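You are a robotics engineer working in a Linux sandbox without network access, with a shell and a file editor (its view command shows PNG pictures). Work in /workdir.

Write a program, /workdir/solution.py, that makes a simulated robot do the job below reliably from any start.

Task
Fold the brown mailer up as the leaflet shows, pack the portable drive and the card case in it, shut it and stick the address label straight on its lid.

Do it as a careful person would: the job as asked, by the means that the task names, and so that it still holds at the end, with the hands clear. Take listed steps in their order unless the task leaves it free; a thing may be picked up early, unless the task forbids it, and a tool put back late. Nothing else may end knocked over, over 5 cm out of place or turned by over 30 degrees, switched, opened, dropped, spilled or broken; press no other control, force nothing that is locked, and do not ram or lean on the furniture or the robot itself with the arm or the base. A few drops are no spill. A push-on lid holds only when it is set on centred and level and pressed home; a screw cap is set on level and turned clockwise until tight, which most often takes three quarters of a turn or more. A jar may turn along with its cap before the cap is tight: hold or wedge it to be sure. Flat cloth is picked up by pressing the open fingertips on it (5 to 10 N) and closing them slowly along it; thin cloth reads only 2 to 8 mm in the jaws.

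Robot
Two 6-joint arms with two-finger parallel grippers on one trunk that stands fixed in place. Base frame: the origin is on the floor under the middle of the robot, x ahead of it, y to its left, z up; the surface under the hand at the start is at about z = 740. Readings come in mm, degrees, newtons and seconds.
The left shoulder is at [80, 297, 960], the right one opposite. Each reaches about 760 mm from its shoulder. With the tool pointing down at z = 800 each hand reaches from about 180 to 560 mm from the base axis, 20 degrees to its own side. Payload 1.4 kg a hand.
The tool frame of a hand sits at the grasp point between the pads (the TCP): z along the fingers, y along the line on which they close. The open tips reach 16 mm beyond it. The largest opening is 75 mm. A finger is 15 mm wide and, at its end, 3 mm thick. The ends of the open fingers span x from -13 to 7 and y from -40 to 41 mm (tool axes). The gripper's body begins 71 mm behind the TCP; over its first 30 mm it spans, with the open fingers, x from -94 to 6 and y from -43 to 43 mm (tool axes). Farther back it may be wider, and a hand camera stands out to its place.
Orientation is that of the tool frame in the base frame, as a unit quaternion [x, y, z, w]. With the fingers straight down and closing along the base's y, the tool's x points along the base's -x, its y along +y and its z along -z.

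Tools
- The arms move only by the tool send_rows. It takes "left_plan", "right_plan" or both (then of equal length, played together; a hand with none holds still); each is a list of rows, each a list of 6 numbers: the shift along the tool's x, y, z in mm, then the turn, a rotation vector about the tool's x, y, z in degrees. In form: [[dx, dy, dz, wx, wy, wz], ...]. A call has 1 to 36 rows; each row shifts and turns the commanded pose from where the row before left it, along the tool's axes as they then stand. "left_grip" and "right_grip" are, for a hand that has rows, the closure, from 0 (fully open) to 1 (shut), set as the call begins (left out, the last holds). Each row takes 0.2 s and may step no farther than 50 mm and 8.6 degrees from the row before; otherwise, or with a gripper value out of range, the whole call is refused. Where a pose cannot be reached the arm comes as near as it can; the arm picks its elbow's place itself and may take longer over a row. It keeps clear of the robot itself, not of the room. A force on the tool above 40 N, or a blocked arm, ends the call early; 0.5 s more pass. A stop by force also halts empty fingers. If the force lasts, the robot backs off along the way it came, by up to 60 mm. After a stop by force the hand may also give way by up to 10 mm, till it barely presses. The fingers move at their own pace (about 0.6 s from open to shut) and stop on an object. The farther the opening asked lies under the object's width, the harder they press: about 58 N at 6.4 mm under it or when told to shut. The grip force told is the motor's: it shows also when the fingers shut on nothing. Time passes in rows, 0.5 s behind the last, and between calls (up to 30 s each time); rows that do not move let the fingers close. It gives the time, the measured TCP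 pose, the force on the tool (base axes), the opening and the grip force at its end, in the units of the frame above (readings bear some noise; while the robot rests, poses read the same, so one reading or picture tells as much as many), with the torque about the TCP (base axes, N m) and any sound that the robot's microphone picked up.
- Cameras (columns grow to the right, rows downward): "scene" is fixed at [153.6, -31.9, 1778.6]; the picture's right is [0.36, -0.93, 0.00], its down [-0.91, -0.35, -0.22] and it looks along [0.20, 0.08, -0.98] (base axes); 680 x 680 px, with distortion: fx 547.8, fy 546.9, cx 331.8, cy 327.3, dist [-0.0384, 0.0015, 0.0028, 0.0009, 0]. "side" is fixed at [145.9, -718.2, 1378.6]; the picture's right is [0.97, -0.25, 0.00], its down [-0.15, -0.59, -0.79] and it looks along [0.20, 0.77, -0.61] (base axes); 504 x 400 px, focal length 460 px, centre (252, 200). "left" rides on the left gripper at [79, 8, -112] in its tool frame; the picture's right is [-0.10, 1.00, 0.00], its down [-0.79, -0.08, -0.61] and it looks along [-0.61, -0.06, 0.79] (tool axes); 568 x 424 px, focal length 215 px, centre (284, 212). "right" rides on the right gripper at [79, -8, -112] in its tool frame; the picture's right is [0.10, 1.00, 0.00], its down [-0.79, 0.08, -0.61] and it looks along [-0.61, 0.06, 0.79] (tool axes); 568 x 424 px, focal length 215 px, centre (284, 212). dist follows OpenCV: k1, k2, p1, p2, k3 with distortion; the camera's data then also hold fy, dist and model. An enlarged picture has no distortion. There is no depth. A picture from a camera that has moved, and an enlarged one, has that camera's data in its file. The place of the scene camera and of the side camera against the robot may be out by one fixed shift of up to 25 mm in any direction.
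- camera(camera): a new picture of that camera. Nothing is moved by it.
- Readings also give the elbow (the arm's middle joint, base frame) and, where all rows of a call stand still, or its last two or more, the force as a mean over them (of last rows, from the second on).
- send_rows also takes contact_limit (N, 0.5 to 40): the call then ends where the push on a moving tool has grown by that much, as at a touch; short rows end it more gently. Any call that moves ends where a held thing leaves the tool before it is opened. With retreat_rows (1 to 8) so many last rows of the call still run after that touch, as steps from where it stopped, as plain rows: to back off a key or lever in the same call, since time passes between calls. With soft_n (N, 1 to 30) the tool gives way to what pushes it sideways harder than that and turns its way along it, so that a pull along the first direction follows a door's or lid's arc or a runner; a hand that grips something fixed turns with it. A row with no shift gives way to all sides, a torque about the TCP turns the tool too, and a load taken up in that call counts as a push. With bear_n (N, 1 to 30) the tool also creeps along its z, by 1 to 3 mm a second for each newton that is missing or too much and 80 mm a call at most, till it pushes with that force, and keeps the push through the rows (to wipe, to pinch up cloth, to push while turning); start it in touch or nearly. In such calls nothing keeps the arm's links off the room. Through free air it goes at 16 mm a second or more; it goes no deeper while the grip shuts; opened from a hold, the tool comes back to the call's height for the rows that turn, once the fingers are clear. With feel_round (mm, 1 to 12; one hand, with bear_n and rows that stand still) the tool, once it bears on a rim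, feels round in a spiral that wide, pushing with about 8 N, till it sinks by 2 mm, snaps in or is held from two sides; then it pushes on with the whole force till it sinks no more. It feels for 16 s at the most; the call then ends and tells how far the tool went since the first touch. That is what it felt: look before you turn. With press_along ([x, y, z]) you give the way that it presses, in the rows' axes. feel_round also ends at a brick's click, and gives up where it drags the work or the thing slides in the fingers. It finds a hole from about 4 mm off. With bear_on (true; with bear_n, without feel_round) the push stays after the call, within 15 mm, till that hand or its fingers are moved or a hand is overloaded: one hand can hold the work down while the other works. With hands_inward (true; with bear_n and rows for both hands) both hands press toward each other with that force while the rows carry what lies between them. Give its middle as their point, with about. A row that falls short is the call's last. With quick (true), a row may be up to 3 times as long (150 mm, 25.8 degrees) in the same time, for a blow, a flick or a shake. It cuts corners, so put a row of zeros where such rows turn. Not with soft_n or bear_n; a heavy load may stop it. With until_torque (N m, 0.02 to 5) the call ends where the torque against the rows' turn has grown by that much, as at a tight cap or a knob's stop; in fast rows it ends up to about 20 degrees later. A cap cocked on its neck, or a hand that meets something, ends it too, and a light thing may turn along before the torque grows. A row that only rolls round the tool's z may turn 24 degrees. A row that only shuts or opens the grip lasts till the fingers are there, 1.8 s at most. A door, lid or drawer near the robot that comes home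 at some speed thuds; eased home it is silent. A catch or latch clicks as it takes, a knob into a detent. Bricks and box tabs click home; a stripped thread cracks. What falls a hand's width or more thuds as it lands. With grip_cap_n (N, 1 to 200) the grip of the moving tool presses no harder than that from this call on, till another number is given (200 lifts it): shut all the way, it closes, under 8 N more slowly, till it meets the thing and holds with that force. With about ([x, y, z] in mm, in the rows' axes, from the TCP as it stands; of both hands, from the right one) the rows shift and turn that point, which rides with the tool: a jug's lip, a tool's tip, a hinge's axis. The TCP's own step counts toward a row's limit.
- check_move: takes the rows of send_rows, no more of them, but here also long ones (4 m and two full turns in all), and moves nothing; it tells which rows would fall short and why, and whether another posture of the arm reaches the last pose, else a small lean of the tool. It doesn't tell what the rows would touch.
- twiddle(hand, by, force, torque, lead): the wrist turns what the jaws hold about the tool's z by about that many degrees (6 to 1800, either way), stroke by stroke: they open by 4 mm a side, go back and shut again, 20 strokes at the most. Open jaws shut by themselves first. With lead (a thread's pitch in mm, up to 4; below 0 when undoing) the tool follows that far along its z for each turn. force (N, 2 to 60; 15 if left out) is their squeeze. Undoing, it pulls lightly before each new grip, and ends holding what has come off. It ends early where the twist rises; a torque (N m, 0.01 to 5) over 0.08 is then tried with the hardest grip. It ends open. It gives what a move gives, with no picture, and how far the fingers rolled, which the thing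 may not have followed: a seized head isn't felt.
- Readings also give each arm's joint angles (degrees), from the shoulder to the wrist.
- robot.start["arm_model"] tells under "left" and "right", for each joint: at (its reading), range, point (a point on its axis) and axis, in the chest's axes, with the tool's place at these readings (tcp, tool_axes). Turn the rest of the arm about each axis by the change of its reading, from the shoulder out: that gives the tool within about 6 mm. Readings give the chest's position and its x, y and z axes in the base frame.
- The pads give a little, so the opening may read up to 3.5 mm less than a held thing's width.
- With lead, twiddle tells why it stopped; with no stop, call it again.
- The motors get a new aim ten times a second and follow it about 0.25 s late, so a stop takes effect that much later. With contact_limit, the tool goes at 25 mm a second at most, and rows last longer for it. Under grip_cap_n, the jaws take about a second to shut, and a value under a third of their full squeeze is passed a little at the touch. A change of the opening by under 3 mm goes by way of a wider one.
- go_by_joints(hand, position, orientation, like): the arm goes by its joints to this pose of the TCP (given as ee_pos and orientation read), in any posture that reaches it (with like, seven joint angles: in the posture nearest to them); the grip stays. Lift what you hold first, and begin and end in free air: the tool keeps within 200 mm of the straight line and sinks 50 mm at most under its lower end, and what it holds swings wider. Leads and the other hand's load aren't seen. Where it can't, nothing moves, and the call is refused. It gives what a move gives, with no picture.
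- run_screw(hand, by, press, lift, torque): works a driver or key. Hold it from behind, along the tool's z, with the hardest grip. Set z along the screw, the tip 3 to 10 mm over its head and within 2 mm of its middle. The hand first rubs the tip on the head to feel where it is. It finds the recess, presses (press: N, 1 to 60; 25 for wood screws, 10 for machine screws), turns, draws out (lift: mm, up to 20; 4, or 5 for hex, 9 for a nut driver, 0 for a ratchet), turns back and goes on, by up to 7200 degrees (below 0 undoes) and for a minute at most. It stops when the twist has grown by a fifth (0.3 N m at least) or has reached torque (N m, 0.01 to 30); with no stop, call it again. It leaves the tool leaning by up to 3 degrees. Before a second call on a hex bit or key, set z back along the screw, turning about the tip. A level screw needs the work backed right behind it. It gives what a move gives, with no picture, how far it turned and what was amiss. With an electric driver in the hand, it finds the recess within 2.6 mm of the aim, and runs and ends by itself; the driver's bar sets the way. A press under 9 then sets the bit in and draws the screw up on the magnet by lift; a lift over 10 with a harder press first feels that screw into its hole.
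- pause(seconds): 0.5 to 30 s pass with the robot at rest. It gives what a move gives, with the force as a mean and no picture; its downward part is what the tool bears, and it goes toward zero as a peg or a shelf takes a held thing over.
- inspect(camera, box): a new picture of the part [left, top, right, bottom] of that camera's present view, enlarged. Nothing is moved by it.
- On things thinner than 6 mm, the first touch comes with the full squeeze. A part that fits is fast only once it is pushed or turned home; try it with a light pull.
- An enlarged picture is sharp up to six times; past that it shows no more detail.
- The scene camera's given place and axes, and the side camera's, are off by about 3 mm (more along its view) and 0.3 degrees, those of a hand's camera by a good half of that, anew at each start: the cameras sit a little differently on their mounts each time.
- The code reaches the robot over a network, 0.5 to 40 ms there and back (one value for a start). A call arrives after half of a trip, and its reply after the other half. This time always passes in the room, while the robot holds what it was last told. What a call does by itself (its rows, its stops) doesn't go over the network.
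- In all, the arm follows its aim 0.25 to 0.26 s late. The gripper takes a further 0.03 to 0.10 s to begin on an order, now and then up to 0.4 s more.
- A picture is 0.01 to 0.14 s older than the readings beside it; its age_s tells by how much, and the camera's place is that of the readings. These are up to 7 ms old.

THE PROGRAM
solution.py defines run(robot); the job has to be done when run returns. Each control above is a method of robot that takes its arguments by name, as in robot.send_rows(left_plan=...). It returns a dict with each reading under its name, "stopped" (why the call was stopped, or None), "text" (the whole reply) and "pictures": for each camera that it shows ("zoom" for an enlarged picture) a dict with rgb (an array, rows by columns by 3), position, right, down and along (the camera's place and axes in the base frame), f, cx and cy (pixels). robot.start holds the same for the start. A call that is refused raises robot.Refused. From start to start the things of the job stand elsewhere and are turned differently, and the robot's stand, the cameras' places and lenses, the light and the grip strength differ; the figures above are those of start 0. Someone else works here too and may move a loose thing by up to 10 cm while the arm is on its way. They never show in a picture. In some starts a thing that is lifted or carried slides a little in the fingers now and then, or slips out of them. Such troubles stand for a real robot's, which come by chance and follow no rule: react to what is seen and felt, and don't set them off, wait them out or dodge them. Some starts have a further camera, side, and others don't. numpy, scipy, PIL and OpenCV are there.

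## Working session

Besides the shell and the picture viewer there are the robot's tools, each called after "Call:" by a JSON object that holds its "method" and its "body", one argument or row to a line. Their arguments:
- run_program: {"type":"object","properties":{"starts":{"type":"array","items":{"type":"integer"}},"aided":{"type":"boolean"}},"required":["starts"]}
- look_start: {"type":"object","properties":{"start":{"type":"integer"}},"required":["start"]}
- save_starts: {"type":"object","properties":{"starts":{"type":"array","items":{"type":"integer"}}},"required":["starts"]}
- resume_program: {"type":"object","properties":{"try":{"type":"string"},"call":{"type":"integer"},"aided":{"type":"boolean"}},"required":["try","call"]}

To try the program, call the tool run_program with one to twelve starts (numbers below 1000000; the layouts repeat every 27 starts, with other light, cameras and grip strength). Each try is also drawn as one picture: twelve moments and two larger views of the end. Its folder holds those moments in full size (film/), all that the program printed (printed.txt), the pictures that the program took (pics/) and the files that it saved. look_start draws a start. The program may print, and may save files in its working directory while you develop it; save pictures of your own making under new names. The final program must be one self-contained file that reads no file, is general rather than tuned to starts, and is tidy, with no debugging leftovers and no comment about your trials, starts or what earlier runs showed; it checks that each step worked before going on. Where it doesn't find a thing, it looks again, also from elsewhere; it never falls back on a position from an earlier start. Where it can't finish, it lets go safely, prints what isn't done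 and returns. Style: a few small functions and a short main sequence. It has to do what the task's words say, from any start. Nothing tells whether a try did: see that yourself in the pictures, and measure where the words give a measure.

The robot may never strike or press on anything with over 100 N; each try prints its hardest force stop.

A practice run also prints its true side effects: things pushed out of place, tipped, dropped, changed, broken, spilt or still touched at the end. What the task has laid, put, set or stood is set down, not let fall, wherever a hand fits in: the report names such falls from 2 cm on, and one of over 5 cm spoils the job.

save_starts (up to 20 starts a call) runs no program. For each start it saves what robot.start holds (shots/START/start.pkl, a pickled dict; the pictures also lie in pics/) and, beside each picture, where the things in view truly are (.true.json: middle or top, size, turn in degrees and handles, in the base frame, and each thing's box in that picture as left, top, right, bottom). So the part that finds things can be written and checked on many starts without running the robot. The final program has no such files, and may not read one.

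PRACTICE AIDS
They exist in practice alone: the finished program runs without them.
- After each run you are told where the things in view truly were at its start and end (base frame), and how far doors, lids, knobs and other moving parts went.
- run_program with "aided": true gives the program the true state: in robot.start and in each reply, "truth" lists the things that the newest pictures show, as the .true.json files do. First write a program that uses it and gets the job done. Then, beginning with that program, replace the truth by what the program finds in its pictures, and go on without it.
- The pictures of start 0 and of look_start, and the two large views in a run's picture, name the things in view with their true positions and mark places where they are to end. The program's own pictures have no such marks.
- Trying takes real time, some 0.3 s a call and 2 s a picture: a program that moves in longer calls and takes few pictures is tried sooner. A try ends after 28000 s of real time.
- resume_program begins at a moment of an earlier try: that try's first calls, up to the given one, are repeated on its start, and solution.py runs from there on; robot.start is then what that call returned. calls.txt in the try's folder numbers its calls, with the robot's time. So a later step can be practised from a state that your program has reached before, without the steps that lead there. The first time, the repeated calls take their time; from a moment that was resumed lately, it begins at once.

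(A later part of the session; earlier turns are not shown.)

```bash
cd /workdir; cat dev/e_bench.py dev/h_main.py
```

```text
# ---------------------------------------------------------------- the bench

READY = (-20, 230, 130, -60, 0, 10)
LOOKOUTS = ((290, 390, 230), (450, 290, 210), (330, 150, 230))
PRESS, TRIES, FOUND = 20.0, 4, 0.45


def go(rig, s, *places, **options):
    rig.move({s: [rig.at(s, *place) for place in places]}, **options)


def raised(T, height):
    return pose(height * Z) @ T


def dwell(rig, seconds):
    """A fold that is held sets further."""
    rig.reply = rig.robot.pause(seconds=seconds)
    rig.clicks += rig.reply["text"].count("click")


def aside(rig, s, place=READY):
    """A pose beside the mailer, however that is turned."""
    u, v, z, heading, lean_x, lean_y = place
    x, y = rig.mailer[:2, 3]
    return within_reach(s, hand(max(x, 350) + u, y + s * v, TABLE + z, s * heading, lean_x, s * lean_y))


def see(rig, *guesses, moved=4.0):
    """Takes both hands aside and looks at the mailer; from other places too, till it is made out."""
    for place in (READY, (-70, 170, 190, -35, -15, 15), (0, 270, 200, -80, -10, 10)):
        rig.move({s: [aside(rig, s, place)] for s in HAND})
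        if rig.look([1, -1, "scene"], *guesses, moved=moved):
            return
    raise Stuck("the mailer cannot be made out")


def locate(rig, thing, hands, finder):
    """Looks for a thing from one place after another."""
    for x, y, z in LOOKOUTS:
        rig.move({s: [within_reach(s, hand(x, s * y, TABLE + z, 0, -10, 0))] for s in hands})
        for camera in (*hands, "scene"):
            share, place = finder(rig.view(camera)); say(rig, thing, camera, share, place)
            if share > FOUND:
                rig.places[thing] = vec(*place)
                return rig.places[thing]
    raise Stuck(f"the {thing} is nowhere to be seen")


def locate_loose(rig, thing):
    s, place, spans = (-1, (470, -400, 0), (230, 220, 48)) if thing == "label" else (1, (430, 230, 0), (300, 280, 90))
    locate(rig, thing, [s], lambda view: find_block(view, thing, place, spans))


def calibrate(rig):
    """Shows the flat mailer to each hand's camera from several sides."""
    for s in HAND:
        rig.move({-s: [aside(rig, -s, (-20, 330, 170, -60, 0, 10))], s: [aside(rig, s)]}, grip=1)
        for i, place in enumerate(((-20, 120, 120, -90, 0, 25), (70, 70, 100, 0, -25, 0),
                                   (-10, 10, 100, -45, 0, 0), (30, 60, 100, 50, 0, 10))):
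            rig.move({s: [aside(rig, s, place)]})
            rig.look([s, "scene"], moved=2 if i else FAR)
    see(rig)


def survey(rig):
    rig.mean[FAULTS["mailer"]] = locate(rig, "mailer", HAND, lambda view: find_blank(view, rig.angles))
    calibrate(rig)
    locate(rig, "leaflet", HAND, find_leaflet)
    for thing in THINGS:
        locate_loose(rig, thing)


# For each part of the work: how far ahead and to the right of the mailer's middle it needs room.
ROOM = {"flat": ((310, 155), (75, 270)), "walls": ((85, 262),), "right side": ((125, 345), (105, 392)),
        "lid": ((215, 175),), "label": ((70, 190),)}


def station(rig, work):
    """Where the mailer should lie for this work: in both arms' reach, clear of the leaflet and the label's feeder."""
    far, middle, _ = rig.places["leaflet"]
    x = {"flat": min(far - 312, max(385, far - 380)), "walls": 408, "right side": 400,
         "lid": min(400, far - 238), "label": 490}[work]
    y = np.clip(middle + 40, -100, -25) if work == "flat" else -25
    feeder = apply(on_table(*rig.places["label"]), corners(np.linspace(-45, 97, 20), np.linspace(-60, 60, 17), [0]))
    for ahead, aside in ROOM[work]:
        y = feeder[feeder[:, 0] < x + ahead, 1].max(initial=y - aside) + aside
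    return on_table(x, y, 12 * (work == "label"))


def plant(rig, s, x, y, *lean, grip=1.0, force=PRESS):
    """Presses the fingertips on the card."""
    go(rig, s, (x, y, 110, *lean), (x, y, 25, *lean), grip=grip, grip_cap_n=200)
    rig.rests[s] = rig.touch(s, rig.at(s, x, y, 3, *lean)), TIP
    rig.move({s: [rig.bearing(s, force)]}, step=12)


def hold_down(rig, s, *place, **options):
    plant(rig, s, *place, **options)
    confirm(rig, -s)


def confirm(rig, camera):
    before = rig.mailer
    rig.look([camera, "scene"])
    need(np.linalg.norm((rig.mailer - before)[:2, 3]) < 10, "the mailer has been moved")


def let_up(rig, s, height=110):
    T, _ = rig.rests.pop(s)
    rig.move({s: [T, raised(T, 12)]}, step=10)
    rig.move({s: [raised(T, height)]})
    rig.settle(s)


def halfway(start, goal):
    """A place on the mailer's way that keeps it off the label's feeder."""
    return on_table(min(start[0, 3], goal[0, 3]), max(start[1, 3], goal[1, 3]), (heading_of(start) + heading_of(goal)) / 2)


def turnable(rig):
    return all(rig.angles["outer", s] < 15 for s in HAND)


def drag(rig, goal):
    """Slides the mailer along under the fingertips, which cling to it better than the table does.
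    Turning it takes both hands, on the side flaps."""
    ahead = np.clip(370 - min(rig.mailer[0, 3], goal[0, 3]), 0, 100) * (rig.angles["back"] < 10)
    spots = {s: (ahead, 140, -90, 0, 15) for s in HAND} if turnable(rig) else {1: (-5, 0, 0, -30, 0)}
    for s, spot in spots.items():
        plant(rig, s, *spot, force=10)
    levels = {s: apply(rig.rests[s][0], TIP)[2] - TABLE for s in spots}
    for place in (halfway(rig.mailer, goal), goal):
        rig.mean[FAULTS["mailer"]] = *place[:2, 3], heading_of(place)
        paths = {s: [aside(rig, s)] * 2 for s in HAND}
        for s, (x, y, *lean) in spots.items():
            old, new = rig.rests[s][0], rig.at(s, x, y, levels[s], *lean)
            way = (apply(new, TIP) - apply(old, TIP)) @ place[:3, :3] * (1, s, 0)
            force = 4 * way / max(np.linalg.norm(way), 5) - 10 * Z
            paths[s], rig.rests[s] = [rig.pushing(s, T, force) for T in (old, new)], (new, TIP)
        rig.move(paths, step=10); say(rig, 1, 'dragged'); say(rig, -1, 'dragged')
    rig.rests.update({s: (rig.where(s), TIP) for s in spots})
    rig.move({s: [rig.bearing(s, 5)] for s in spots}, step=8)
    for s in spots:
        let_up(rig, s)


def lies_at(rig, goal, slack=12.0):
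    off = inv(goal) @ rig.mailer
    return np.hypot(*off[:2, 3]) < slack and abs(heading_of(off)) < slack / 3


def bring(rig, work, mover=drag, slack=12.0):
    for tries_left in range(TRIES, -1, -1):
        goal = station(rig, work)
        if mover is drag and not turnable(rig):
            goal = pose(goal[:3, 3], rig.mailer[:3, :3])
        if lies_at(rig, goal, slack if tries_left else 2 * slack):
            return
        need(tries_left, "the mailer cannot be slid to where there is room", Beaten)
        attempt(rig, mover, goal)
        see(rig, moved=FAR)


def withdraw(rig):
    """Lets go of the card and takes the hands back the way their fingers point, then up."""
    for s in sorted(HAND, key=lambda s: s in rig.rests):
        rig.rests.pop(s, None)
        for _ in range(3):
            try:
                rig.settle(s)
                if apply(rig.where(s), TIP)[2] < TABLE + 250 and rig.opening(s) < 60:
                    rig.move({s: [rig.where(s)]}, grip=1 - (rig.opening(s) + 12) / 75, grip_cap_n=200, wait=3)
                T = rig.where(s) @ pose((0, 0, -60))
                rig.move({s: [T, raised(T, max(TABLE + 130 - apply(T, TIP)[2], 0))]}, step=15)
                break
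            except Stuck:
                continue


def attempt(rig, action, *arguments):
    """Runs an action; where it gets stuck, frees the hands. Tells whether it ran to its end."""
    try:
        action(rig, *arguments)
        return True
    except Stuck as reason:
        print(f"{action.__name__}: {reason}"); peek(rig, 'stuck')
        withdraw(rig)
        return False


# ---------------------------------------------------------------- the drive and the card case

def footprint(thing, place):
    length, width = THINGS[thing][0][:2]
    return apply(on_table(*place), corners(np.linspace(-0.5, 0.5, 5) * length, np.linspace(-0.5, 0.5, 3) * width, [0]))


def zones(rig, thing):
    """Outlines of where a loose thing must not lie: where the mailer and the hands will go, the leaflet,
    the other thing, and beyond the bench's edges."""
    far, middle, _ = rig.places["leaflet"]
    flat, parts = station(rig, "flat"), []
    blank = np.vstack([apply(folded(rig.angles)[name], panel[3]) for name, panel in PANELS.items()])
    parts.append(apply(rig.mailer, blank))
    if rig.angles["back"] < 20:
        parts = [np.vstack([apply(T, blank) for T in (rig.mailer, halfway(rig.mailer, flat), flat)]),
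                 apply(flat, corners((150, 245), (0, 255), [0]))]
    parts += [corners((0, 500), (-900, 900), [0]), corners((far - 20, 1200), (-900, middle + 255), [0]),
              corners((far + 90, 1200), (-900, 900), [0]), corners((0, 1200), (middle + 460, 1200), [0])]
    parts += [footprint(other, rig.places[other]) for other in SLOTS if other != thing]
    return [cv2.convexHull(np.float32(part[:, :2])) for part in parts]


def clearance(outlines, thing, place):
    return min(-cv2.pointPolygonTest(outline, (x, y), True)
               for outline in outlines for x, y, _ in footprint(thing, place))


def grasp_on(place, way):
    """The left hand across a thing that lies at this place."""
    flip, lean, tilt = way
    return on_table(*place) @ turned(flip) @ hand(0, 0, 6 + abs(tilt) / 6, 0, lean, tilt)


def turned(heading):
    return pose(R=turn(Z * heading))


def way_for(places, leans):
    """A way to grasp that the arm can take at the first place and keep, without its tilt, at the others."""
    ways = [(flip, lean, tilt) for tilt in (0, -7, 7, -14, 14) for lean in leans for flip in (0, 180)]

    def poses(way):
        grasps = [grasp_on(places[0], way)] + [grasp_on(place, (0, way[1], 0)) for place in places[1:]]
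        return [raised(T, height) for T in grasps for height in (0, 55)]

    way = roomiest(1, ways, poses, 4)
    return way if room(1, poses(way)).min() > 0 else None


def sight(rig, thing, goal, leans):
    """Hovers over a thing till it is seen right under the jaws. Returns the grasp."""
    for _ in range(TRIES):
        place = rig.places[thing]
        way = way_for([place, goal], leans)
        need(way, f"the {thing} lies out of reach")
        T = grasp_on(place, way)
        rig.move({1: [raised(rig.aimed(1), max(TABLE + 100 - rig.aimed(1)[2, 3], 0)), raised(T, 90), raised(T, 55)]}, grip=0)
        share, seen = find_block(rig.view(1), thing, place, (120, 120, 90)); say(rig, thing, 1, share, seen)
        if share < FOUND:
            locate_loose(rig, thing)
            continue
        rig.places[thing] = vec(*seen[:2], place[2] + wrap(seen[2] - place[2], 180))
        if np.abs(rig.places[thing] - place).max() < 15:
            return grasp_on(rig.places[thing], way), way[1]
    raise Stuck(f"the {thing} is not where it was seen")


def carry(rig, thing, goal, leans, way_in):
    """Picks a thing up and sets it down at the goal; way_in(pose at the goal) gives the waypoints to it."""
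    T, lean = sight(rig, thing, goal, leans)
    width = THINGS[thing][0][1]
    rig.reach(1, raised(T, 20), grip=max(1 - (width + 20) / 75, 0), step=15)
    rig.move({1: [raised(rig.aimed(1), -20)]}, step=8)
    rig.grip(1, 1, force=30); say(rig, 1, 'gripped')
    need(abs(rig.opening(1) - width) < 5, f"the jaws missed the {thing}")
    end = grasp_on(goal, (0, lean, 0))
    try:
        rig.move({1: [raised(T, 30), *way_in(end)]}, step=20, carrying=True)
        need(rig.opening(1) > width - 6, f"the {thing} slipped out of the jaws")
    except Stuck:
        end = pose(Z * (end[2, 3] - rig.where(1)[2, 3])) @ rig.where(1)
        raise
    finally:
        if rig.opening(1) > width - 6:
            rig.touch(1, end, start=apply(rig.where(1), TIP)[2] - apply(end, TIP)[2] - 3, stride=3)
            rig.grip(1, 1 - (width + 8) / 75); say(rig, 1, 'set')
            rig.move({1: [raised(rig.where(1), 30)]}, step=10)
    rig.places[thing] = vec(*goal)


def out_of_the_way(rig, thing):
    place = rig.places[thing]
    return clearance(zones(rig, thing), thing, place) > 5 and way_for([place], PACKING_LEANS)


def set_aside(rig, thing):
    """Moves a thing to the far left of the bench, lying as it will be packed."""
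    outlines, middle = zones(rig, thing), rig.places["leaflet"][1]
    places = [(x, y, 0) for x in range(540, 700, 10) for y in middle + np.arange(150, 450, 10) if np.hypot(x - 60, y - 300) < 620]
    goal = max(places, key=lambda place: min(clearance(outlines, thing, place), 25) - place[0] / 20); say(rig, thing, 'goal', clearance(outlines, thing, goal), goal)
    leans = (-28, -40, -15, 0, 12, 25)
    if not way_for([rig.places[thing], goal], leans):
        goal = (340, rig.places[thing][1], 0)
    carry(rig, thing, goal, leans, lambda end: [raised(end, 30), raised(end, 16)])
    sight(rig, thing, goal, PACKING_LEANS)


def clear_bench(rig):
    for thing in sorted(SLOTS, key=lambda thing: -rig.places[thing][0]) * TRIES:
        if not out_of_the_way(rig, thing):
            attempt(rig, set_aside, thing)
    see(rig)


# ---------------------------------------------------------------- the job

JOB = (("finding the things", survey), ("making room", clear_bench), ("raising the front and back walls", raise_walls),
       ("turning the ears in", turn_ears), ("closing the side walls", close_sides), ("packing", pack),
       ("folding the lid's flap and wings", fold_lid), ("shutting the lid", shut), ("sticking the label on", stick_label))


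def run(robot):
    rig = Rig(robot)
    for i, (_, step) in enumerate(JOB):
        try:
            step(rig)
        except (Stuck, Beaten) as reason:
            withdraw(rig)
            print(f"Stopped, as {reason}. Not done:", ", ".join(what for what, _ in JOB[i:]))
            return
```

```bash
cd /workdir; cat dev/f_fold.py dev/z_dev.py build.py
```

```text
# ---------------------------------------------------------------- folding the walls

def fold(rig, name, least, action, *outcomes):
    """Repeats an action on a crease till it is seen to rest at this angle at least. The outcomes are the likely angles."""
    for _ in range(TRIES):
        if rig.angles[name] >= least:
            return
        attempt(rig, action)
        see(rig, *outcomes, {name: rig.angles[name]}, moved=8)
    need(rig.angles[name] >= least - 6, f"a crease of the mailer, {name}, springs back", Beaten)


def scoop(rig, s, x, crease, edge, lean_x, push):
    """Bends a flat flap up: one pad slides along the table to its edge, pushes on it and takes it along."""
    length = edge - crease

    def pad(angle, out=0.0, up=0.0):
        place = (x, crease + length * cosd(angle) + out, length * sind(angle) + up)
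        return rig.at(s, *place, 0, lean_x, 14) @ pose((0, -15 * s, 0))

    rig.move({s: [pad(0, 6, 100), pad(0, 6, 20)]}, grip=0.6)
    level = (rig.touch(s, pad(0, 6, 2)) - pad(0, 6))[2, 3]
    counter = {-s: [rig.bearing(-s, PRESS, push / 2)]}
    rig.move({s: [rig.pushing(s, pad(0, 0, level), (0, -push, -6))], **counter}, step=8)
    rig.move({s: [rig.pushing(s, pad(0, 0, level + 4), (0, -push, 0))]}, step=1.5)
    rig.move({s: [rig.pushing(s, pad(a, 0, level), (0, -push, 2 - a / 12)) for a in (10, 20, 30, 40, 50)]}, step=3.5)
    rig.move({s: [pad(50), pad(40, 20), pad(40, 30, 50)], -s: [rig.bearing(-s, PRESS)]}, step=15)


def lift_wing(rig):
    """Bends the lid's left wing up, which is the handle for raising the front and the back wall."""
    bring(rig, "flat")
    hold_down(rig, -1, 180, 20, -40, -28, 20)
    scoop(rig, 1, 195, WING, 141, -25, 10)
    let_up(rig, -1)


def on_wing(rig, tipped, back, wing, swivel):
    """The pose that holds the left wing at these angles; the pads swivel on it, so that the arm can follow."""
    T = about(vec(-DEPTH, 0, HALF), -Y * tipped) @ folded({"back": back, ("wing", 1): wing})["wing", 1]
    T = rig.mailer @ T @ beside_card(1, (197, 117, HALF), swivel)
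    return within_reach(1, T, T[:3, 1], 3)


def beside_card(s, point, swivel):
    """A tool pose in a flat panel's frame: the pads parallel to the card, the fingers coming in from side s."""
    return pose(point, turn(Z * swivel * s) @ turn(-X * 90 * s) @ DOWN)


def wing_stage(back, most=38):
    """How the wing is held while the back wall stands at this angle."""
    backs = (0, 15, 30, 45, 60, 75, 90, 105, 120, 135, 150, 160)
    wing = np.interp(back, backs, (38, 34, 32, 28, 22, 12, 0, -10, -15, -22, -30, -30))
    return 0, back, min(wing, most), np.interp(back, backs, (22, 15, 8, -2, -15, -27, -37, -38, -38, -38, -40, -34))


def carry_wing(rig, stages, step=14):
    rig.move({1: [on_wing(rig, *stage) for stage in stages]}, step=step)


def pinch_wing(rig):
    """Comes at the wing's edge with open jaws and shuts them. Returns the back wall's angle."""
    back, wing = rig.angles["back"] + rig.angles["lid"] / 2, rig.angles["wing", 1]
    if back < 20:
        T = on_wing(rig, *wing_stage(0)) @ pose((0, -7, 0))
        slope = max(wing - 20, 0)
        beside = pose(rig.mailer[:3, :3] @ vec(0, cosd(slope), sind(slope)) * 50) @ T
    else:
        along, T = (on_wing(rig, 0, back, angle, wing_stage(back)[3]) for angle in (wing, wing + 15))
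        T = pose(along[:3, 3], T[:3, :3])
        beside = within_reach(1, pose(-45 * along[:3, 2]) @ T, T[:3, 1], 3)
    rig.move({1: [raised(beside, 60 * (back < 20)), beside]}, grip=0.6 if back < 20 else 0.45)
    rig.move({1: [T]}, step=10); tr(rig, 1, 'at wing')
    rig.grip(1, 1, force=15); say(rig, 1, 'pinched')
    return back


def leave_wing(rig):
    rig.move({1: [rig.aimed(1) @ pose((0, -7, 0))]}, step=2, grip=0.6)
    rig.move({1: [rig.aimed(1) @ pose((0, 0, -60))]}, step=20)


def tip_front(rig):
    """Starts the front wall's crease: the wall is pinned, and the rest of the blank is tipped up by the wing."""
    fold(rig, ("wing", 1), 14, lift_wing, {("wing", 1): 20})
    bring(rig, "flat")
    hold_down(rig, -1, -95, 30, -90, 0, 15, force=16)
    pinch_wing(rig)
    carry_wing(rig, ((10, 0, 36, 20), (30, 0, 33, 10), (62, 0, 30, -10))); tr(rig, -1, 'tipped')
    carry_wing(rig, ((45, 0, 32, 4), (28, 0, 35, 16)), step=20)
    let_up(rig, -1, 80)
    carry_wing(rig, ((14, 0, 36, 16), (0, 3, 38, 16)), step=20)
    leave_wing(rig)


def lift_back(rig):
    """Starts the back wall's crease, with the floor pinned."""
    fold(rig, ("wing", 1), 14 * (rig.angles["back"] < 20) - 90 * (rig.angles["back"] >= 20), lift_wing, {("wing", 1): 20})
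    hold_down(rig, -1, -10, 80, -120, -20, 40, force=16)
    start = pinch_wing(rig)
    carry_wing(rig, [wing_stage(back) for back in np.linspace(start, 105, 8)[1:]]); tr(rig, -1, 'up')
    carry_wing(rig, [wing_stage(back, 14) for back in (85, 65, 50)], step=20)
    leave_wing(rig)
    let_up(rig, -1)


def pin_side(rig, s):
    hold_down(rig, s, 0, 208, -90, 0, 21, grip=0)


def set_back(rig):
    """Takes the back wall over as far as it goes and holds it there."""
    bring(rig, "walls")
    pin_side(rig, -1)
    start = pinch_wing(rig)
    carry_wing(rig, [wing_stage(back, 18) for back in np.linspace(start, 160, 9)[1:]]); tr(rig, -1, 'over')
    dwell(rig, 30)
    carry_wing(rig, [wing_stage(back) for back in (150, 135, 120, 105, 95)], step=20)
    leave_wing(rig)
    let_up(rig, -1)


def set_front(rig):
    """Pushes the front wall over as far as it goes and holds it there."""
    def finger(angle, force):
        lean = np.clip(angle - 100, -25, -12)
        face = max(lean + 98, angle)
        outward = vec(-sind(angle), 0, -cosd(angle))
        tip = vec(-DEPTH - 62 * cosd(angle), -75, 62 * sind(angle) + HALF) + 13 * vec(cosd(face), 0, -sind(face))
        return rig.pushing(1, rig.at(1, *(tip + 3.5 * outward), -90, lean, 33), -force * outward - 2 * Z * (force > 4))

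    bring(rig, "walls")
    pin_side(rig, -1)
    go(rig, 1, (-110, 60, 130, -80, -15, 25), (-140, -75, 90, -90, -20, 33), (-135, -75, 13, -90, -25, 33), grip=1)
    way = ((25, 0), (45, 4), (60, 5), (75, 5), (90, 5), (110, 6), (130, 7), (148, 10))
    rig.move({1: [finger(*stage) for stage in way]}, step=8); tr(rig, -1, 'over')
    dwell(rig, 30)
    rig.move({1: [finger(*stage) for stage in ((130, 4), (110, 2), (85, 0))]}, step=12)
    go(rig, 1, (-90, -75, 55, -90, -20, 33), (-90, 0, 130, -90, -15, 20))
    let_up(rig, -1)


def raise_walls(rig):
    fold(rig, "front", 17, tip_front, {"front": 25, ("wing", 1): 20, "back": 0})
    fold(rig, "back", 38, lift_back, {"back": 48, "lid": 2, ("wing", 1): 5})
    fold(rig, "back", 82, set_back, {"back": 86, "lid": 3, ("wing", 1): -10})
    fold(rig, "front", 82, set_front, {"front": 87})


def turn_ear(rig, s, name, most=135):
    """Pushes an ear in beyond square and holds it there. The fingertip sinks all the while, which keeps the wall up."""
    way = 1 if name == "back ear" else -1

    def finger(angle, height):
        T = folded({**rig.angles, (name, s): angle})[name, s]
        late = np.clip((angle - 90) / 45, 0, 1)
        lean = vec(48, -42, 33) + late * vec(7, -5, -11) if way > 0 else vec(-90, -12, 46) + late * vec(0, 6, 0)
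        tip = apply(T, (way * (DEPTH + height), s * (EAR + 46), -3)) * (1, s, 1)
        return rig.pushing(s, rig.at(s, *tip, *lean), T[:3, 2] * (1, s, 1) * 1.5 * (angle > 10))

    bring(rig, "walls" if s > 0 else "right side")
    pin_side(rig, -s)
    outward = pose(rig.mailer[:3, 1] * 45 * s)
    start = min(rig.angles[name, s] - 22, 50)
    T = finger(start, 30)
    rig.move({s: [raised(outward @ T, 90), raised(outward @ T, 15), T]}, grip=1)
    stages = np.linspace(start, most, 8)[1:]
    rig.move({s: [finger(angle, np.interp(angle, (60, most), (30, 17))) for angle in stages]}, step=8); tr(rig, -s, 'over')
    dwell(rig, 25)
    rig.move({s: [finger(110, 15), finger(85, 14), finger(60, 14), raised(outward @ finger(60, 14), 100)]}, step=15)
    let_up(rig, -s)


def turn_ears(rig, sides=(1, -1)):
    for s, wall in product(sides, ("back", "front")):
        ear = wall + " ear"
        fold(rig, (ear, s), 77, lambda rig: turn_ear(rig, s, ear), {(ear, s): 82, wall: rig.angles[wall]})


SWEEP = ((208, 22, -15, 50), (200, 45, -18, 50), (184, 72, -25, 45), (153, 98, -35, 38), (116, 111, -44, 30))
ROLL = ((88, 58, 28, 7), (90, 50, 20, 6), (92, 41, 10, 4), (95, 32, 0, 2))


def curl_side(rig, s):
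    bring(rig, "walls" if s > 0 else "right side")
    hold_down(rig, -s, -5, 48, 0, -30, 5)
    scoop(rig, s, 0, 165, 228.3, -20, 13)
    let_up(rig, -s)


def sweep_side(rig, s):
    """The shut fingers slide under the curled end of a side flap and swing it upright."""
    go(rig, s, (10, 245, 70, 0, -15, 50), (10, 245, 25, 0, -15, 50), grip=1, grip_cap_n=200)
    level = apply(rig.touch(s, rig.at(s, 10, 245, 4, 0, -15, 50)), TIP)[2] - TABLE
    go(rig, s, (10, 245, level + 3, 0, -15, 50), (10, 213, level + 3, 0, -15, 50), step=8)
    for i, (y, z, back, out) in enumerate(SWEEP):
        go(rig, s, (10 + 5 * i, y, z, 0, back, out), step=12)


def roll_side(rig, s):
    """One finger rolls the flap over and down into the box while the other backs the outer wall.
    It presses near the creases, so that both of them bend."""
    def jaws(y, z, lean, force):
        return rig.pushing(s, rig.at(s, 30, y, z, 0, -46, lean), -force * Z)

    rig.move({s: [jaws(104, 96, 30, 0), jaws(84, 79, 30, 1), jaws(87, 68, 30, 4)]}, step=7, grip=1 - 54 / 75)
    rig.grip(s, 1 - 28 / 75); tr(rig, s, 'narrowed')
    let_up(rig, -s)
    go(rig, -s, READY)
    for stage in ROLL:
        rig.move({s: [jaws(*stage)]}, step=4); say(rig, s, str(stage))
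        need(rig.load(s) < 20, "an inner wall jams on the ears")


def latch_side(rig, s):
    """The bar between the jaws presses the double wall down; the jaws, loose and gently shut by turns,
    guide its tabs into the floor."""
    clicks = rig.clicks
    rig.rests[s] = rig.at(s, 30, 95, 20, 0, -48, -3), BAR
    rig.grip(s, 1 - 13 / 75)
    for again in range(5):
        rig.move({s: [raised(rig.rests[s][0], 5)]}, step=4)
        if again:
            rig.grip(s, 1, force=7)
        for force in range(12, 45, 5):
            rig.move({s: [rig.bearing(s, force)]}, step=4)
            if rig.load(s) > 25 or rig.clicks > clicks:
                break
        dwell(rig, 3); tr(rig, -s, 'held %d' % force)
        rig.grip(s, 1 - 13 / 75)
        dwell(rig, 6)
        if rig.clicks > clicks:
            break
    rig.move({s: [rig.bearing(s, 0)]}, step=10)
    rig.grip(s, 0.6)
    let_up(rig, s)
    need(rig.clicks > clicks, "an inner wall's tabs do not click home")


def close_side(rig, s):
    turn_ears(rig, [s])
    fold(rig, ("inner", s), 10, lambda rig: curl_side(rig, s), {("top", s): 5, ("inner", s): 17})
    hold_down(rig, -s, -5, 48, 0, -30, 5)
    sweep_side(rig, s); tr(rig, s, 'swept')
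    roll_side(rig, s)
    latch_side(rig, s)


def close_sides(rig):
    for s in (-1, 1):
        closed = {(name, s): 90 for name in ("outer", "top", "inner", "front ear", "back ear")}
        sprung = {("outer", s): 42, ("top", s): 30, ("inner", s): 30}
        fold(rig, ("outer", s), 82, lambda rig: close_side(rig, s), closed, sprung)


# ================================================================ development harness
import sys, pickle, os, glob, time, traceback, builtins
np.set_printoptions(precision=1, suppress=True, linewidth=200)
LOGF=open('log.txt','w',buffering=1); T0=time.time()
def log(*a): builtins.print(*a,file=LOGF)
def print(*a): log('>>',*a); builtins.print(*a)
SHORT={'front wall':'front','back wall':'back','lid':'lid','tuck flap':'flap'}
for _s,_n in ((1,'left '),(-1,'right ')):
    SHORT.update({_n+'front ear':('front ear',_s),_n+'back ear':('back ear',_s),_n+'lid wing':('wing',_s),_n+'outer wall':('outer',_s),_n+'wall top':('top',_s),_n+'inner wall':('inner',_s)})
def nm(k): return k if isinstance(k,str) else ''.join(w[0] for w in k[0].split())+('L' if k[1]>0 else 'R')
def caller():
    return '/'.join([f.name for f in traceback.extract_stack() if f.name in globals() and f.name not in ('run','attempt','fold','go','caller','log','say','tr','peek','report','dev_look','dev_see','see','confirm','dev_attempt','_attempt')][-2:])
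class Counter:
    def __init__(s,robot,n=0): s.r=robot; s.n=n; s.start=robot.start; s.Refused=robot.Refused; s.truth={}; s.fresh={}
    def __getattr__(s,name):
        f=getattr(s.r,name)
        def call(**kw):
            r=f(**kw); s.n+=1
            for l in r.get('text','').split('\n'):
                if name not in ('camera','inspect') and not l.startswith(('time_s','left_','right_','chest','left joints allow','right joints allow','truth','stops so far')) and 'mean' not in l and l.strip(): log('  TXT',s.n,caller(),l[:200])
            if 'left_wrist_force' in r and max(np.linalg.norm(r[h+'_wrist_force']) for h in ('left','right'))>35: log('  F',s.n,caller(),*[np.round(r[h+'_wrist_force']).astype(int) for h in ('left','right')])
            if r.get('pictures'):
                for t in r.get('truth',[]): s.truth[t['name']]=t; s.fresh[t['name']]=t
            return r
        return call
def true_angles(d): return {SHORT[k[13:]]:t['now'] for k,t in d.items() if k[13:] in SHORT and 'now' in t}
def report(rig,tag='',share=None):
    R=rig.robot; ta=true_angles(R.fresh); m=R.fresh.get('brown mailer'); R.fresh={}; last=R.__dict__.setdefault('last',{})
    wrong=lambda k: share is not None and k in ta and abs(ta[k]-rig.angles[k])>3.5
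    keys=[k for k in ta if wrong(k) or abs(ta[k]-last.get(k,0))>2.5]; last.update({k:ta[k] for k in keys})
    log(R.n,tag,'' if share is None else 'q%.2f'%share,'' if not m else 'box %.0f %.0f %.0f err %.0f %.0f %.0f%s'%(*rig.mean[44:47],*(rig.mean[44:46]-m['centre'][:2]),wrap(rig.mean[46]-m['yaw']-90,180),' TILT%s'%m['tilt'] if m['tilt']>0 else ''),' '.join(('%s=%.0f(seen %.0f)'%(nm(k),ta[k],rig.angles[k]) if wrong(k) else '%s=%.0f'%(nm(k),ta[k])) for k in keys),'' if ta or share is None else ' '.join('%s~%.0f'%(nm(k),a) for k,a in rig.angles.items() if abs(a)>3))
def overlay(rig,v):
    im=v.rgb[...,::-1].astype(np.float32); im=np.clip(im*110/im.mean(),0,255).astype(np.uint8)
    poses=folded(rig.angles); T=inv(v.T)@rig.mailer
    for n,p in PANELS.items():
        P=apply(T@poses[n],p[3])
        if P[:,2].min()>10: cv2.polylines(im,[(np.clip(v.pixels(P),-5000,5000)*16).astype(np.int32)],True,(0,255,0),1,cv2.LINE_AA,4)
    cs,_=cv2.findContours((v.clear<.5).astype(np.uint8),cv2.RETR_LIST,cv2.CHAIN_APPROX_SIMPLE); cv2.drawContours(im,cs,-1,(0,0,255),1)
    return im
def state(rig):
    d={k:v for k,v in rig.__dict__.items() if k not in ('robot','views')}; d['n']=rig.robot.n; d['truth']=rig.robot.truth; d['job']=globals().get('JOBI',0)
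    d['scene']={k:(v.shape if k=='rgb' else v) for k,v in rig.scene.__dict__.items() if k not in ('log','warmth','clear')}; d['reply']={k:v for k,v in rig.reply.items() if k!='pictures'}
    return d
_view=Rig.view
def dev_view(rig,*a,**k):
    v=_view(rig,*a,**k); v.n=rig.robot.n
    if not globals().get('MOCK'):
        im=v.rgb[...,::-1].astype(np.float32); cv2.imwrite('r%04d_%s.jpg'%(v.n,v.camera),np.clip(im*110/im.mean(),0,255).astype(np.uint8))
    return v
Rig.view=dev_view
_look=Rig.look
def dev_look(rig,cameras,*a,**kw):
    before=pickle.dumps(state(rig)); ok=_look(rig,cameras,*a,**kw); ta=true_angles(rig.robot.fresh); m=rig.robot.fresh.get('brown mailer'); report(rig,'look '+caller(),rig.share)
    for v in rig.views: cv2.imwrite('o%04d_%s.jpg'%(v.n,v.camera),overlay(rig,v))
    if ta: pickle.dump(dict(before=before,a=a,kw=kw,ta=ta,m=m,caller=caller(),views=[{k:(cv2.imencode('.png',x)[1] if k=='rgb' else np.packbits(x>.5) if k=='clear' else x) for k,x in v.__dict__.items() if k not in ('log','warmth')} for v in rig.views]),open('look%04d.pkl'%rig.robot.n,'wb'))
    return ok
Rig.look=dev_look
_see=see
def see(rig,*a,**k):
    _see(rig,*a,**k); ck(rig)
def peek(rig,tag='',cams=('scene',)):
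    if globals().get('MOCK'): return
    for c in cams: rig.view(c,apply(rig.mailer,(20,0,40)),300)
    report(rig,tag)
def say(rig,s,tag='',*more):
    if isinstance(s,str):
        t=[t for k,t in rig.robot.truth.items() if s in k and k.count(' ')<2]
        return log(rig.robot.n,s,tag,'%.2f'%more[0],np.array(more[1]),'true',t and (t[0]['centre'],t[0]['yaw']))
    if globals().get('MOCK'): return
    v=hand_values(inv(rig.mailer)@rig.where(s))*[1,s,1,s,1,s]; a=hand_values(inv(rig.mailer)@rig.aimed(s))*[1,s,1,s,1,s]; I=lambda x:' '.join('%.0f'%y for y in x)
    log(rig.robot.n,tag,HAND[s][0],'at',I(v),'lag',I((a-v)[:3]),'F',I(rig.reply[HAND[s]+'_wrist_force']),'w',rig.opening(s))
def tr(rig,s,tag):
    if globals().get('MOCK') or not TRACE: return
    peek(rig,'  %s F%s w%s'%(tag,[int(rig.load(k)) for k in HAND],[rig.opening(k) for k in HAND]),[s])
def ck(rig,name=None):
    if not globals().get('MOCK'): pickle.dump(state(rig),open('ck_%s.pkl'%(name or rig.robot.n),'wb'))
def load_rig(robot):
    if not RESUME:
        rig=Rig(Counter(robot)); rig.robot.truth={t['name']:t for t in robot.start.get('truth',[])}; return rig
    global JOBI
    d=pickle.load(open(RESUME,'rb')); JOBI=d.pop('job'); rig=Rig.__new__(Rig); rig.robot=Counter(robot,d.pop('n')); rig.robot.truth=d.pop('truth'); rig.__dict__.update(d); rig.rests={k:(T,TIP if (p==TIP).all() else BAR) for k,(T,p) in rig.rests.items()}
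    rig.scene=View.__new__(View); rig.scene.__dict__.update(d['scene']); rig.scene.rgb=np.zeros(rig.scene.rgb,np.uint8); return rig
JOBI=0; FAILS=[0]
_withdraw=withdraw
def withdraw(rig):
    FAILS[0]+=1
    if FAILS[0]>MAXFAIL and not globals().get('MOCK'): raise Beaten('dev: too many failures')
    _withdraw(rig)
def run(robot):
    global JOBI
    rig=load_rig(robot)
    for JOBI in range(JOBI,min(len(JOB),UNTIL)):
        what,step=JOB[JOBI]; log('==',JOBI,what,rig.robot.n,'t=%.0f real %.0f cpu %.0f'%(rig.reply['time_s'],time.time()-T0,time.process_time())); ck(rig,'job%d'%JOBI)
        try: step(rig)
        except (Stuck,Beaten) as reason: peek(rig,'end'); print('Not done:',what,reason,'call',rig.robot.n,'real %.0f'%(time.time()-T0)); return
    JOBI+=1; ck(rig,'job%d'%JOBI); print('done: calls %d t=%.0f real %.0f cpu %.0f'%(rig.robot.n,rig.reply['time_s'],time.time()-T0,time.process_time()))
"""build.py [until=N] [trace=0] [from=RUN:START/CK] [exp=name]: development build; build.py final: the program alone"""
import sys,glob,pickle,re
core=''.join(open(f).read() for f in sorted(glob.glob('/workdir/dev/[a-h]_*.py')))
if sys.argv[1:]==['final']: open('/workdir/solution.py','w').write(re.sub(r'; (tr|ck|say|peek)\(.*','',core))
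else:
    o=dict(a.split('=') for a in sys.argv[1:]); res=None
    if 'from' in o:
        r,c=o['from'].split('/'); r,st=(r.split(':')+[''])[:2]
        d=glob.glob('/workdir/runs/%03d_start%s'%(int(r),st or '*'))[0]; res=f'{d}/ck_{c}.pkl'; k=pickle.load(open(res,'rb')); print('resume',d.split('/')[-1],'call',k['n'],'job',k['job'])
    open('/workdir/solution.py','w').write(core+f'\nRESUME={res!r}\nUNTIL={o.get("until",99)}\nMAXFAIL={o.get("fails",3)}\nTRACE={o.get("trace",1)}\n'+open('/workdir/dev/z_dev.py').read()+(open(f'/workdir/dev/{o["exp"]}.py').read() if 'exp' in o else ''))
```

```bash
cd /workdir; cat dev/g_lid.py
```

```text
# ---------------------------------------------------------------- packing

def inside_box(rig, thing):
    """Looks into the box. Tells whether the thing lies in its place there."""
    slot = rig.mailer @ pose((*SLOTS[thing], 0))
    for lean in (-15, -28):
        go(rig, 1, (-25, SLOTS[thing][1], 105, 0, lean, 0), grip=0)
        share, place = find_block(rig.view(1), thing, (*slot[:2, 3], heading_of(slot)), (30, 50, 24), 2.5); say(rig, thing, 'in box', share, place)
        if share > FOUND:
            return True
    return False


def put_in(rig, thing):
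    goal = rig.mailer @ pose((*SLOTS[thing], 0))

    def way_in(end):
        shifts = ((-44, 230 - SLOTS[thing][1], 35), (-35, 175 - SLOTS[thing][1], 85), (-15, 0, 85), (-8, 0, 55), (0, 0, 22))
        return [pose(rig.mailer[:3, :3] @ shift) @ end for shift in shifts]

    go(rig, 1, (-40, 230, 130, 0, -28, 0))
    if not way_for([rig.places[thing]], PACKING_LEANS):
        set_aside(rig, thing)
    carry(rig, thing, (*goal[:2, 3], heading_of(goal)), PACKING_LEANS, way_in)


def pack(rig):
    bring(rig, "lid")
    for thing in SLOTS:
        for _ in range(TRIES):
            attempt(rig, put_in, thing)
            if inside_box(rig, thing):
                break
            see(rig)
            locate_loose(rig, thing)
        else:
            raise Stuck(f"the {thing} cannot be put in")
    see(rig)


# ---------------------------------------------------------------- the lid

LID_END = 244.6


def lid_slope(rig):
    return 180 - rig.angles["back"] - rig.angles["lid"]


def pin_load(rig, s):
    """Holds the box down by what is packed in it."""
    go(rig, s, (-50, 120, 130, -30, -25, 15), (-15, 32, 110, 0, -34, 14), (-15, 32, 45, 0, -34, 14), grip=1, grip_cap_n=200)
    rig.rests[s] = rig.touch(s, rig.at(s, -15, 32, 22, 0, -34, 14), lowest=-25), TIP
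    rig.move({s: [rig.bearing(s, 16)]}, step=12)
    confirm(rig, -s)


def leave_load(rig, s):
    let_up(rig, s)
    go(rig, s, (-50, 120, 130, -30, -25, 15))


def bend_flap(rig):
    """Pinches the tuck flap by its corner and turns it over while the lid leans back."""
    def held(slope, flap, out=0.0):
        T = folded({**rig.angles, "lid": 180 - rig.angles["back"] - slope, "flap": flap})["flap"]
        return rig.mailer @ T @ beside_card(1, (LID_END + 38, 62, HALF), -48) @ pose((0, 0, -out))

    bring(rig, "lid")
    pin_load(rig, -1)
    slope, flap = lid_slope(rig), rig.angles["flap"]
    rig.move({1: [rig.at(1, 40, 190, 235, -90, 0, 35), held(slope, flap, 50)]}, grip=0.5)
    rig.move({1: [held(slope, flap)]}, step=12)
    rig.grip(1, 1, force=45); say(rig, 1, 'pinched')
    rig.move({1: [held(*stage) for stage in ((102, max(25, flap)), (112, 55), (120, 85), (124, 116))]}, step=10); tr(rig, -1, 'bent')
    rig.move({1: [held(*stage) for stage in ((110, 85), (97, 64), (84, 56), (90, 56))]}, step=15)
    rig.grip(1, 0.6)
    rig.move({1: [held(90, 56, 70), rig.at(1, 20, 230, 230, -80, 0, 30)]}, step=20)
    go(rig, 1, READY)
    leave_load(rig, -1)


def crimp_wing(rig, s):
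    """One finger pushes a wing round its crease, with a wide swing since the lid gives way;
    then the jaws squeeze the fold till it has set beyond square."""
    def jaws(ahead, beyond, opening=52.0, force=0.0):
        lid = rig.mailer @ folded(rig.angles)["lid"]
        tip = vec(182, (WING + beyond) * s, HALF + ahead - opening / 2)
        push = force * unit(vec(0, -ahead * s, max(beyond, 0) + 1e-3))
        T = within_reach(s, lid @ beside_card(s, tip, -28) @ pose(-TIP), Z, 12)
        return rig.pushing(s, T, (inv(rig.mailer) @ lid)[:3, :3] @ push * (1, s, 1))

    bring(rig, "lid")
    pin_load(rig, -s)
    rig.move({s: [jaws(-18, 78), jaws(-20, 40)]}, grip=1 - 52 / 75, grip_cap_n=200)
    swing = ((22, 38, 1.5), (43, 30, 2.5), (48, 15, 3.5), (43, -4, 4))
    rig.move({s: [jaws(ahead, beyond, force=force) for ahead, beyond, force in swing]}, step=8)
    rig.move({s: [jaws(35, -17, 40, 4)]}, step=3, grip=1 - 40 / 75)
    for opening in (29, 18, 8):
        rig.move({s: [jaws(opening - 4, -24, opening)]}, step=3, grip=1 - opening / 75)
    dwell(rig, 20); tr(rig, s, 'squeezed')
    rig.move({s: [jaws(35, -15, 42), jaws(35, 15, 42), jaws(35, 15, 42) @ pose((0, 0, -60))]}, step=8, grip=1 - 42 / 75)
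    go(rig, s, READY)
    leave_load(rig, -s)


def fold_lid(rig):
    fold(rig, "flap", 48, bend_flap, {"flap": 57, "lid": 0, "back": rig.angles["back"]})
    for s in HAND:
        fold(rig, ("wing", s), 88, lambda rig: crimp_wing(rig, s), {("wing", s): 97, "lid": 0, "back": rig.angles["back"]})


def back_stop(rig, s):
    """Plants the fingertips on the table behind the box."""
    go(rig, s, (85, 160, 70, 0, 0, 35), (88, 28, 25, 0, 4, 39), (75, 28, 20, 0, 7, 39), grip=1, step=25)
    rig.rests[s] = rig.touch(s, rig.at(s, 73, 28, 3, 0, 7, 39)), TIP
    rig.move({s: [rig.bearing(s, 15)]}, step=12)
    confirm(rig, -s)


def on_lid(rig, slope, flap, below):
    """The left hand's aim at which one fingertip holds the tuck flap at this angle, so far below its crease,
    and the other one lies on the lid."""
    poses = folded({**rig.angles, "lid": 180 - rig.angles["back"] - slope, "flap": flap})
    tilt = min(slope - np.degrees(np.arcsin((below * sind(flap) + HALF) / 46)), 10)
    tip = apply(poses["flap"], (LID_END + below, -22, 0)) + 4.5 * Z
    T = about(tip, Y * tilt) @ hand(tip[0] + 23, tip[1], tip[2], -90, 0, 38 + 0.25 * slope)
    spring = (flap - rig.angles["flap"]) / 6 * np.clip((below - 16) / 14, 0, 1)
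    return rig.pushing(1, rig.mailer @ T, spring * poses["flap"][:3, 2] + 1.5 * poses["lid"][:3, 2])


def dab(rig, places, force):
    """Presses straight down on the shut lid with the left hand's fingertips, at one place after another."""
    def finger(x, y):
        return rig.at(1, x, y, HEIGHT + 3, 0, -20, 28)

    rig.move({1: [raised(finger(*places[0]), 60), raised(finger(*places[0]), 25)]}, grip=1, grip_cap_n=200)
    level = (rig.touch(1, finger(*places[0]), start=15) - finger(*places[0]))[2, 3]
    for i, place in enumerate(places):
        T = raised(finger(*place), level)
        way = [raised(rig.rests[1][0], 7), raised(T, 7)] if i else []
        rig.rests[1] = T, TIP
        rig.move({1: way + [rig.bearing(1, force)]}, step=6, wait=2)


def tuck_lid(rig):
    """Brings the lid down while a fingertip curls its flap in behind the front wall."""
    bring(rig, "lid")
    back_stop(rig, -1)
    rest = rig.angles["flap"]
    T = on_lid(rig, lid_slope(rig), rest, 30)
    go(rig, 1, (30, 200, 225, -90, 0, 50), grip=1 - 46 / 75)
    rig.move({1: [raised(T, 25), T]}, step=15)
    way = ((75, rest + 4, 30), (58, rest + 8, 30), (47, rest + 13, 30), (41, 88, 30), (36, 104, 30), (29, 106, 30),
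           (22, 106, 30), (14, 100, 28), (8, 88, 16), (3, 86, 6), (-3, 86, -4))
    for stage in (stage for stage in way if stage[0] < lid_slope(rig)):
        rig.move({1: [on_lid(rig, *stage)]}, step=6); say(rig, 1, str(stage))
        need(rig.load(1) < 20 or stage[0] < 5, "the lid jams on the box")
    dwell(rig, 20); tr(rig, -1, 'shut')
    rig.move({1: [raised(rig.aimed(1), 60)]}, step=5)
    go(rig, 1, READY)
    let_up(rig, -1, 20)
    go(rig, -1, (88, 28, 25, 0, 4, 39), (85, 160, 70, 0, 0, 35))


def shut(rig):
    closed = {"lid": 88, "back": 90, "flap": 90, ("wing", 1): 92, ("wing", -1): 92}
    fold(rig, "lid", 78, tuck_lid, closed, {"lid": 45, "back": 88, "flap": 60})
    dab(rig, [(-40, 0)], 9)
    dwell(rig, 10)
    let_up(rig, 1, 60)
    see(rig, closed)
    need(lid_slope(rig) < 6, "the lid does not stay down")


# ---------------------------------------------------------------- the label

LABEL_SPOT = pose((0, -20, HEIGHT + 3.5))


def push(rig, goal):
    """Pushes the shut box along by its front wall."""
    go(rig, 1, (-90, 0, 110, 0, -12, 0), (-88, 0, 46, 0, -22, 0), grip=0)
    rig.move({1: [rig.at(1, -74, 0, 46, 0, -24, 0), goal @ hand(-70, 0, 46, 0, -30, 0)]}, step=8); say(rig, 1, 'pushed')
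    rig.move({1: [goal @ hand(-95, 0, 48, 0, -30, 0), goal @ hand(-90, 0, 120, 0, -15, 0)]}, step=15)
    rig.mean[FAULTS["mailer"]] = *goal[:2, 3], heading_of(goal)


def on_label(L, way, ahead=0.0, up=0.0):
    """The right hand, nearly level, on the near edge of a label that lies at L; or so far from there."""
    pitch, swivel = way
    return L @ pose((ahead - 29, 0, up), turn(Y * pitch) @ turn(Z * swivel) @ np.stack([Y, Z, X], 1)) @ pose(-TIP)


def label_pose(rig):
    return raised(on_table(*rig.places["label"]), THINGS["label"][0][3])


def label_shows(rig, place, spans, lift=0.0, cameras=(-1, "scene")):
    """The best sighting of the label near a place, and how clear it is."""
    return max((find_block(rig.view(camera, vec(*place[:2], TABLE + 70), 150), "label", place, spans, lift)
                for camera in cameras), key=lambda found: found[0])


def take_label(rig):
    """Pinches the edge that stands out from the feeder and peels the label off. Returns the way it is held."""
    PEEL = ((-10, 6), (-25, 30), (-35, 75))
    L = label_pose(rig)
    way = roomiest(-1, [(pitch, swivel) for pitch in (28, 35, 42) for swivel in (20, 10, 0, 30, -10, -20)],
                   lambda way: [on_label(L, way, *step) for step in ((-40, 3), (0, 0), *PEEL)]
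                   + [on_label(rig.mailer @ LABEL_SPOT, way, *step) for step in ((14, 55), (1, 5), (-46, 25))])
    rig.move({-1: [within_reach(-1, L @ hand(-70, 0, 80, 0, -15, 0))]}, grip=0)
    share, place = label_shows(rig, rig.places["label"], (110, 110, 24), cameras=[-1]); say(rig, 'label', -1, share, place)
    need(share > FOUND, "the label is not where it was seen")
    rig.places["label"] = place
    L = label_pose(rig)
    rig.move({-1: [on_label(L, way, -40, 60)]}, grip=0.6)
    rig.reach(-1, on_label(L, way, -40, 3))
    rig.reach(-1, on_label(L, way), step=8); tr(rig, -1, 'round label')
    rig.grip(-1, 1, force=20)
    rig.move({-1: [on_label(L, way, *step) for step in PEEL]}, step=5); tr(rig, -1, 'peeled')
    return way


def lay_label(rig, way):
    """Lets the label's far edge down on the lid and rolls the rest after it. The other hand pins it
    while the jaws slide off, and then presses it on strip by strip."""
    L = rig.mailer @ LABEL_SPOT
    rig.move({-1: [on_label(L, way, 0, 100)]}, step=20, carrying=True)
    rig.reach(-1, on_label(L, way, 14, 55), step=20, carrying=True); tr(rig, 1, 'hover')
    offset = rig.aimed(-1) @ inv(on_label(L, way, 14, 55))
    rig.move({-1: [offset @ on_label(L, way, *step) for step in ((13, 42), (9, 32), (5, 21), (2, 11), (1, 5))]}, step=4); say(rig, -1, 'laid')
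    dab(rig, [(25, -20)], 9); tr(rig, 1, 'pinned')
    rig.move({-1: [offset @ on_label(L, way, 3, 7)]}, step=4, grip=1 - 6 / 75, wait=3)
    rig.move({-1: [offset @ on_label(L, way, *step) for step in ((-7, 8), (-16, 9), (-26, 11), (-46, 25))]}, step=3); tr(rig, 1, 'out')
    rig.move({-1: [on_label(L, way, -50, 70), rig.at(-1, *READY)]})
    let_up(rig, 1, 20)
    dab(rig, [(x, -20) for x in (28, 39, 17, 6, -6, -17, -28, -39)], 9)
    let_up(rig, 1, 60)


def stick_label(rig):
    bring(rig, "label", push, 25)
    lay_label(rig, take_label(rig))
    see(rig)
    spot = rig.mailer @ LABEL_SPOT
    share, place = label_shows(rig, (*spot[:2, 3], heading_of(spot)), (30, 30, 24), -9); say(rig, 'label', 'on lid', share, place - (*spot[:2, 3], heading_of(spot)))
    need(share > FOUND and abs(place[2] - heading_of(spot)) < 8, "the label does not lie straight on the lid")
```

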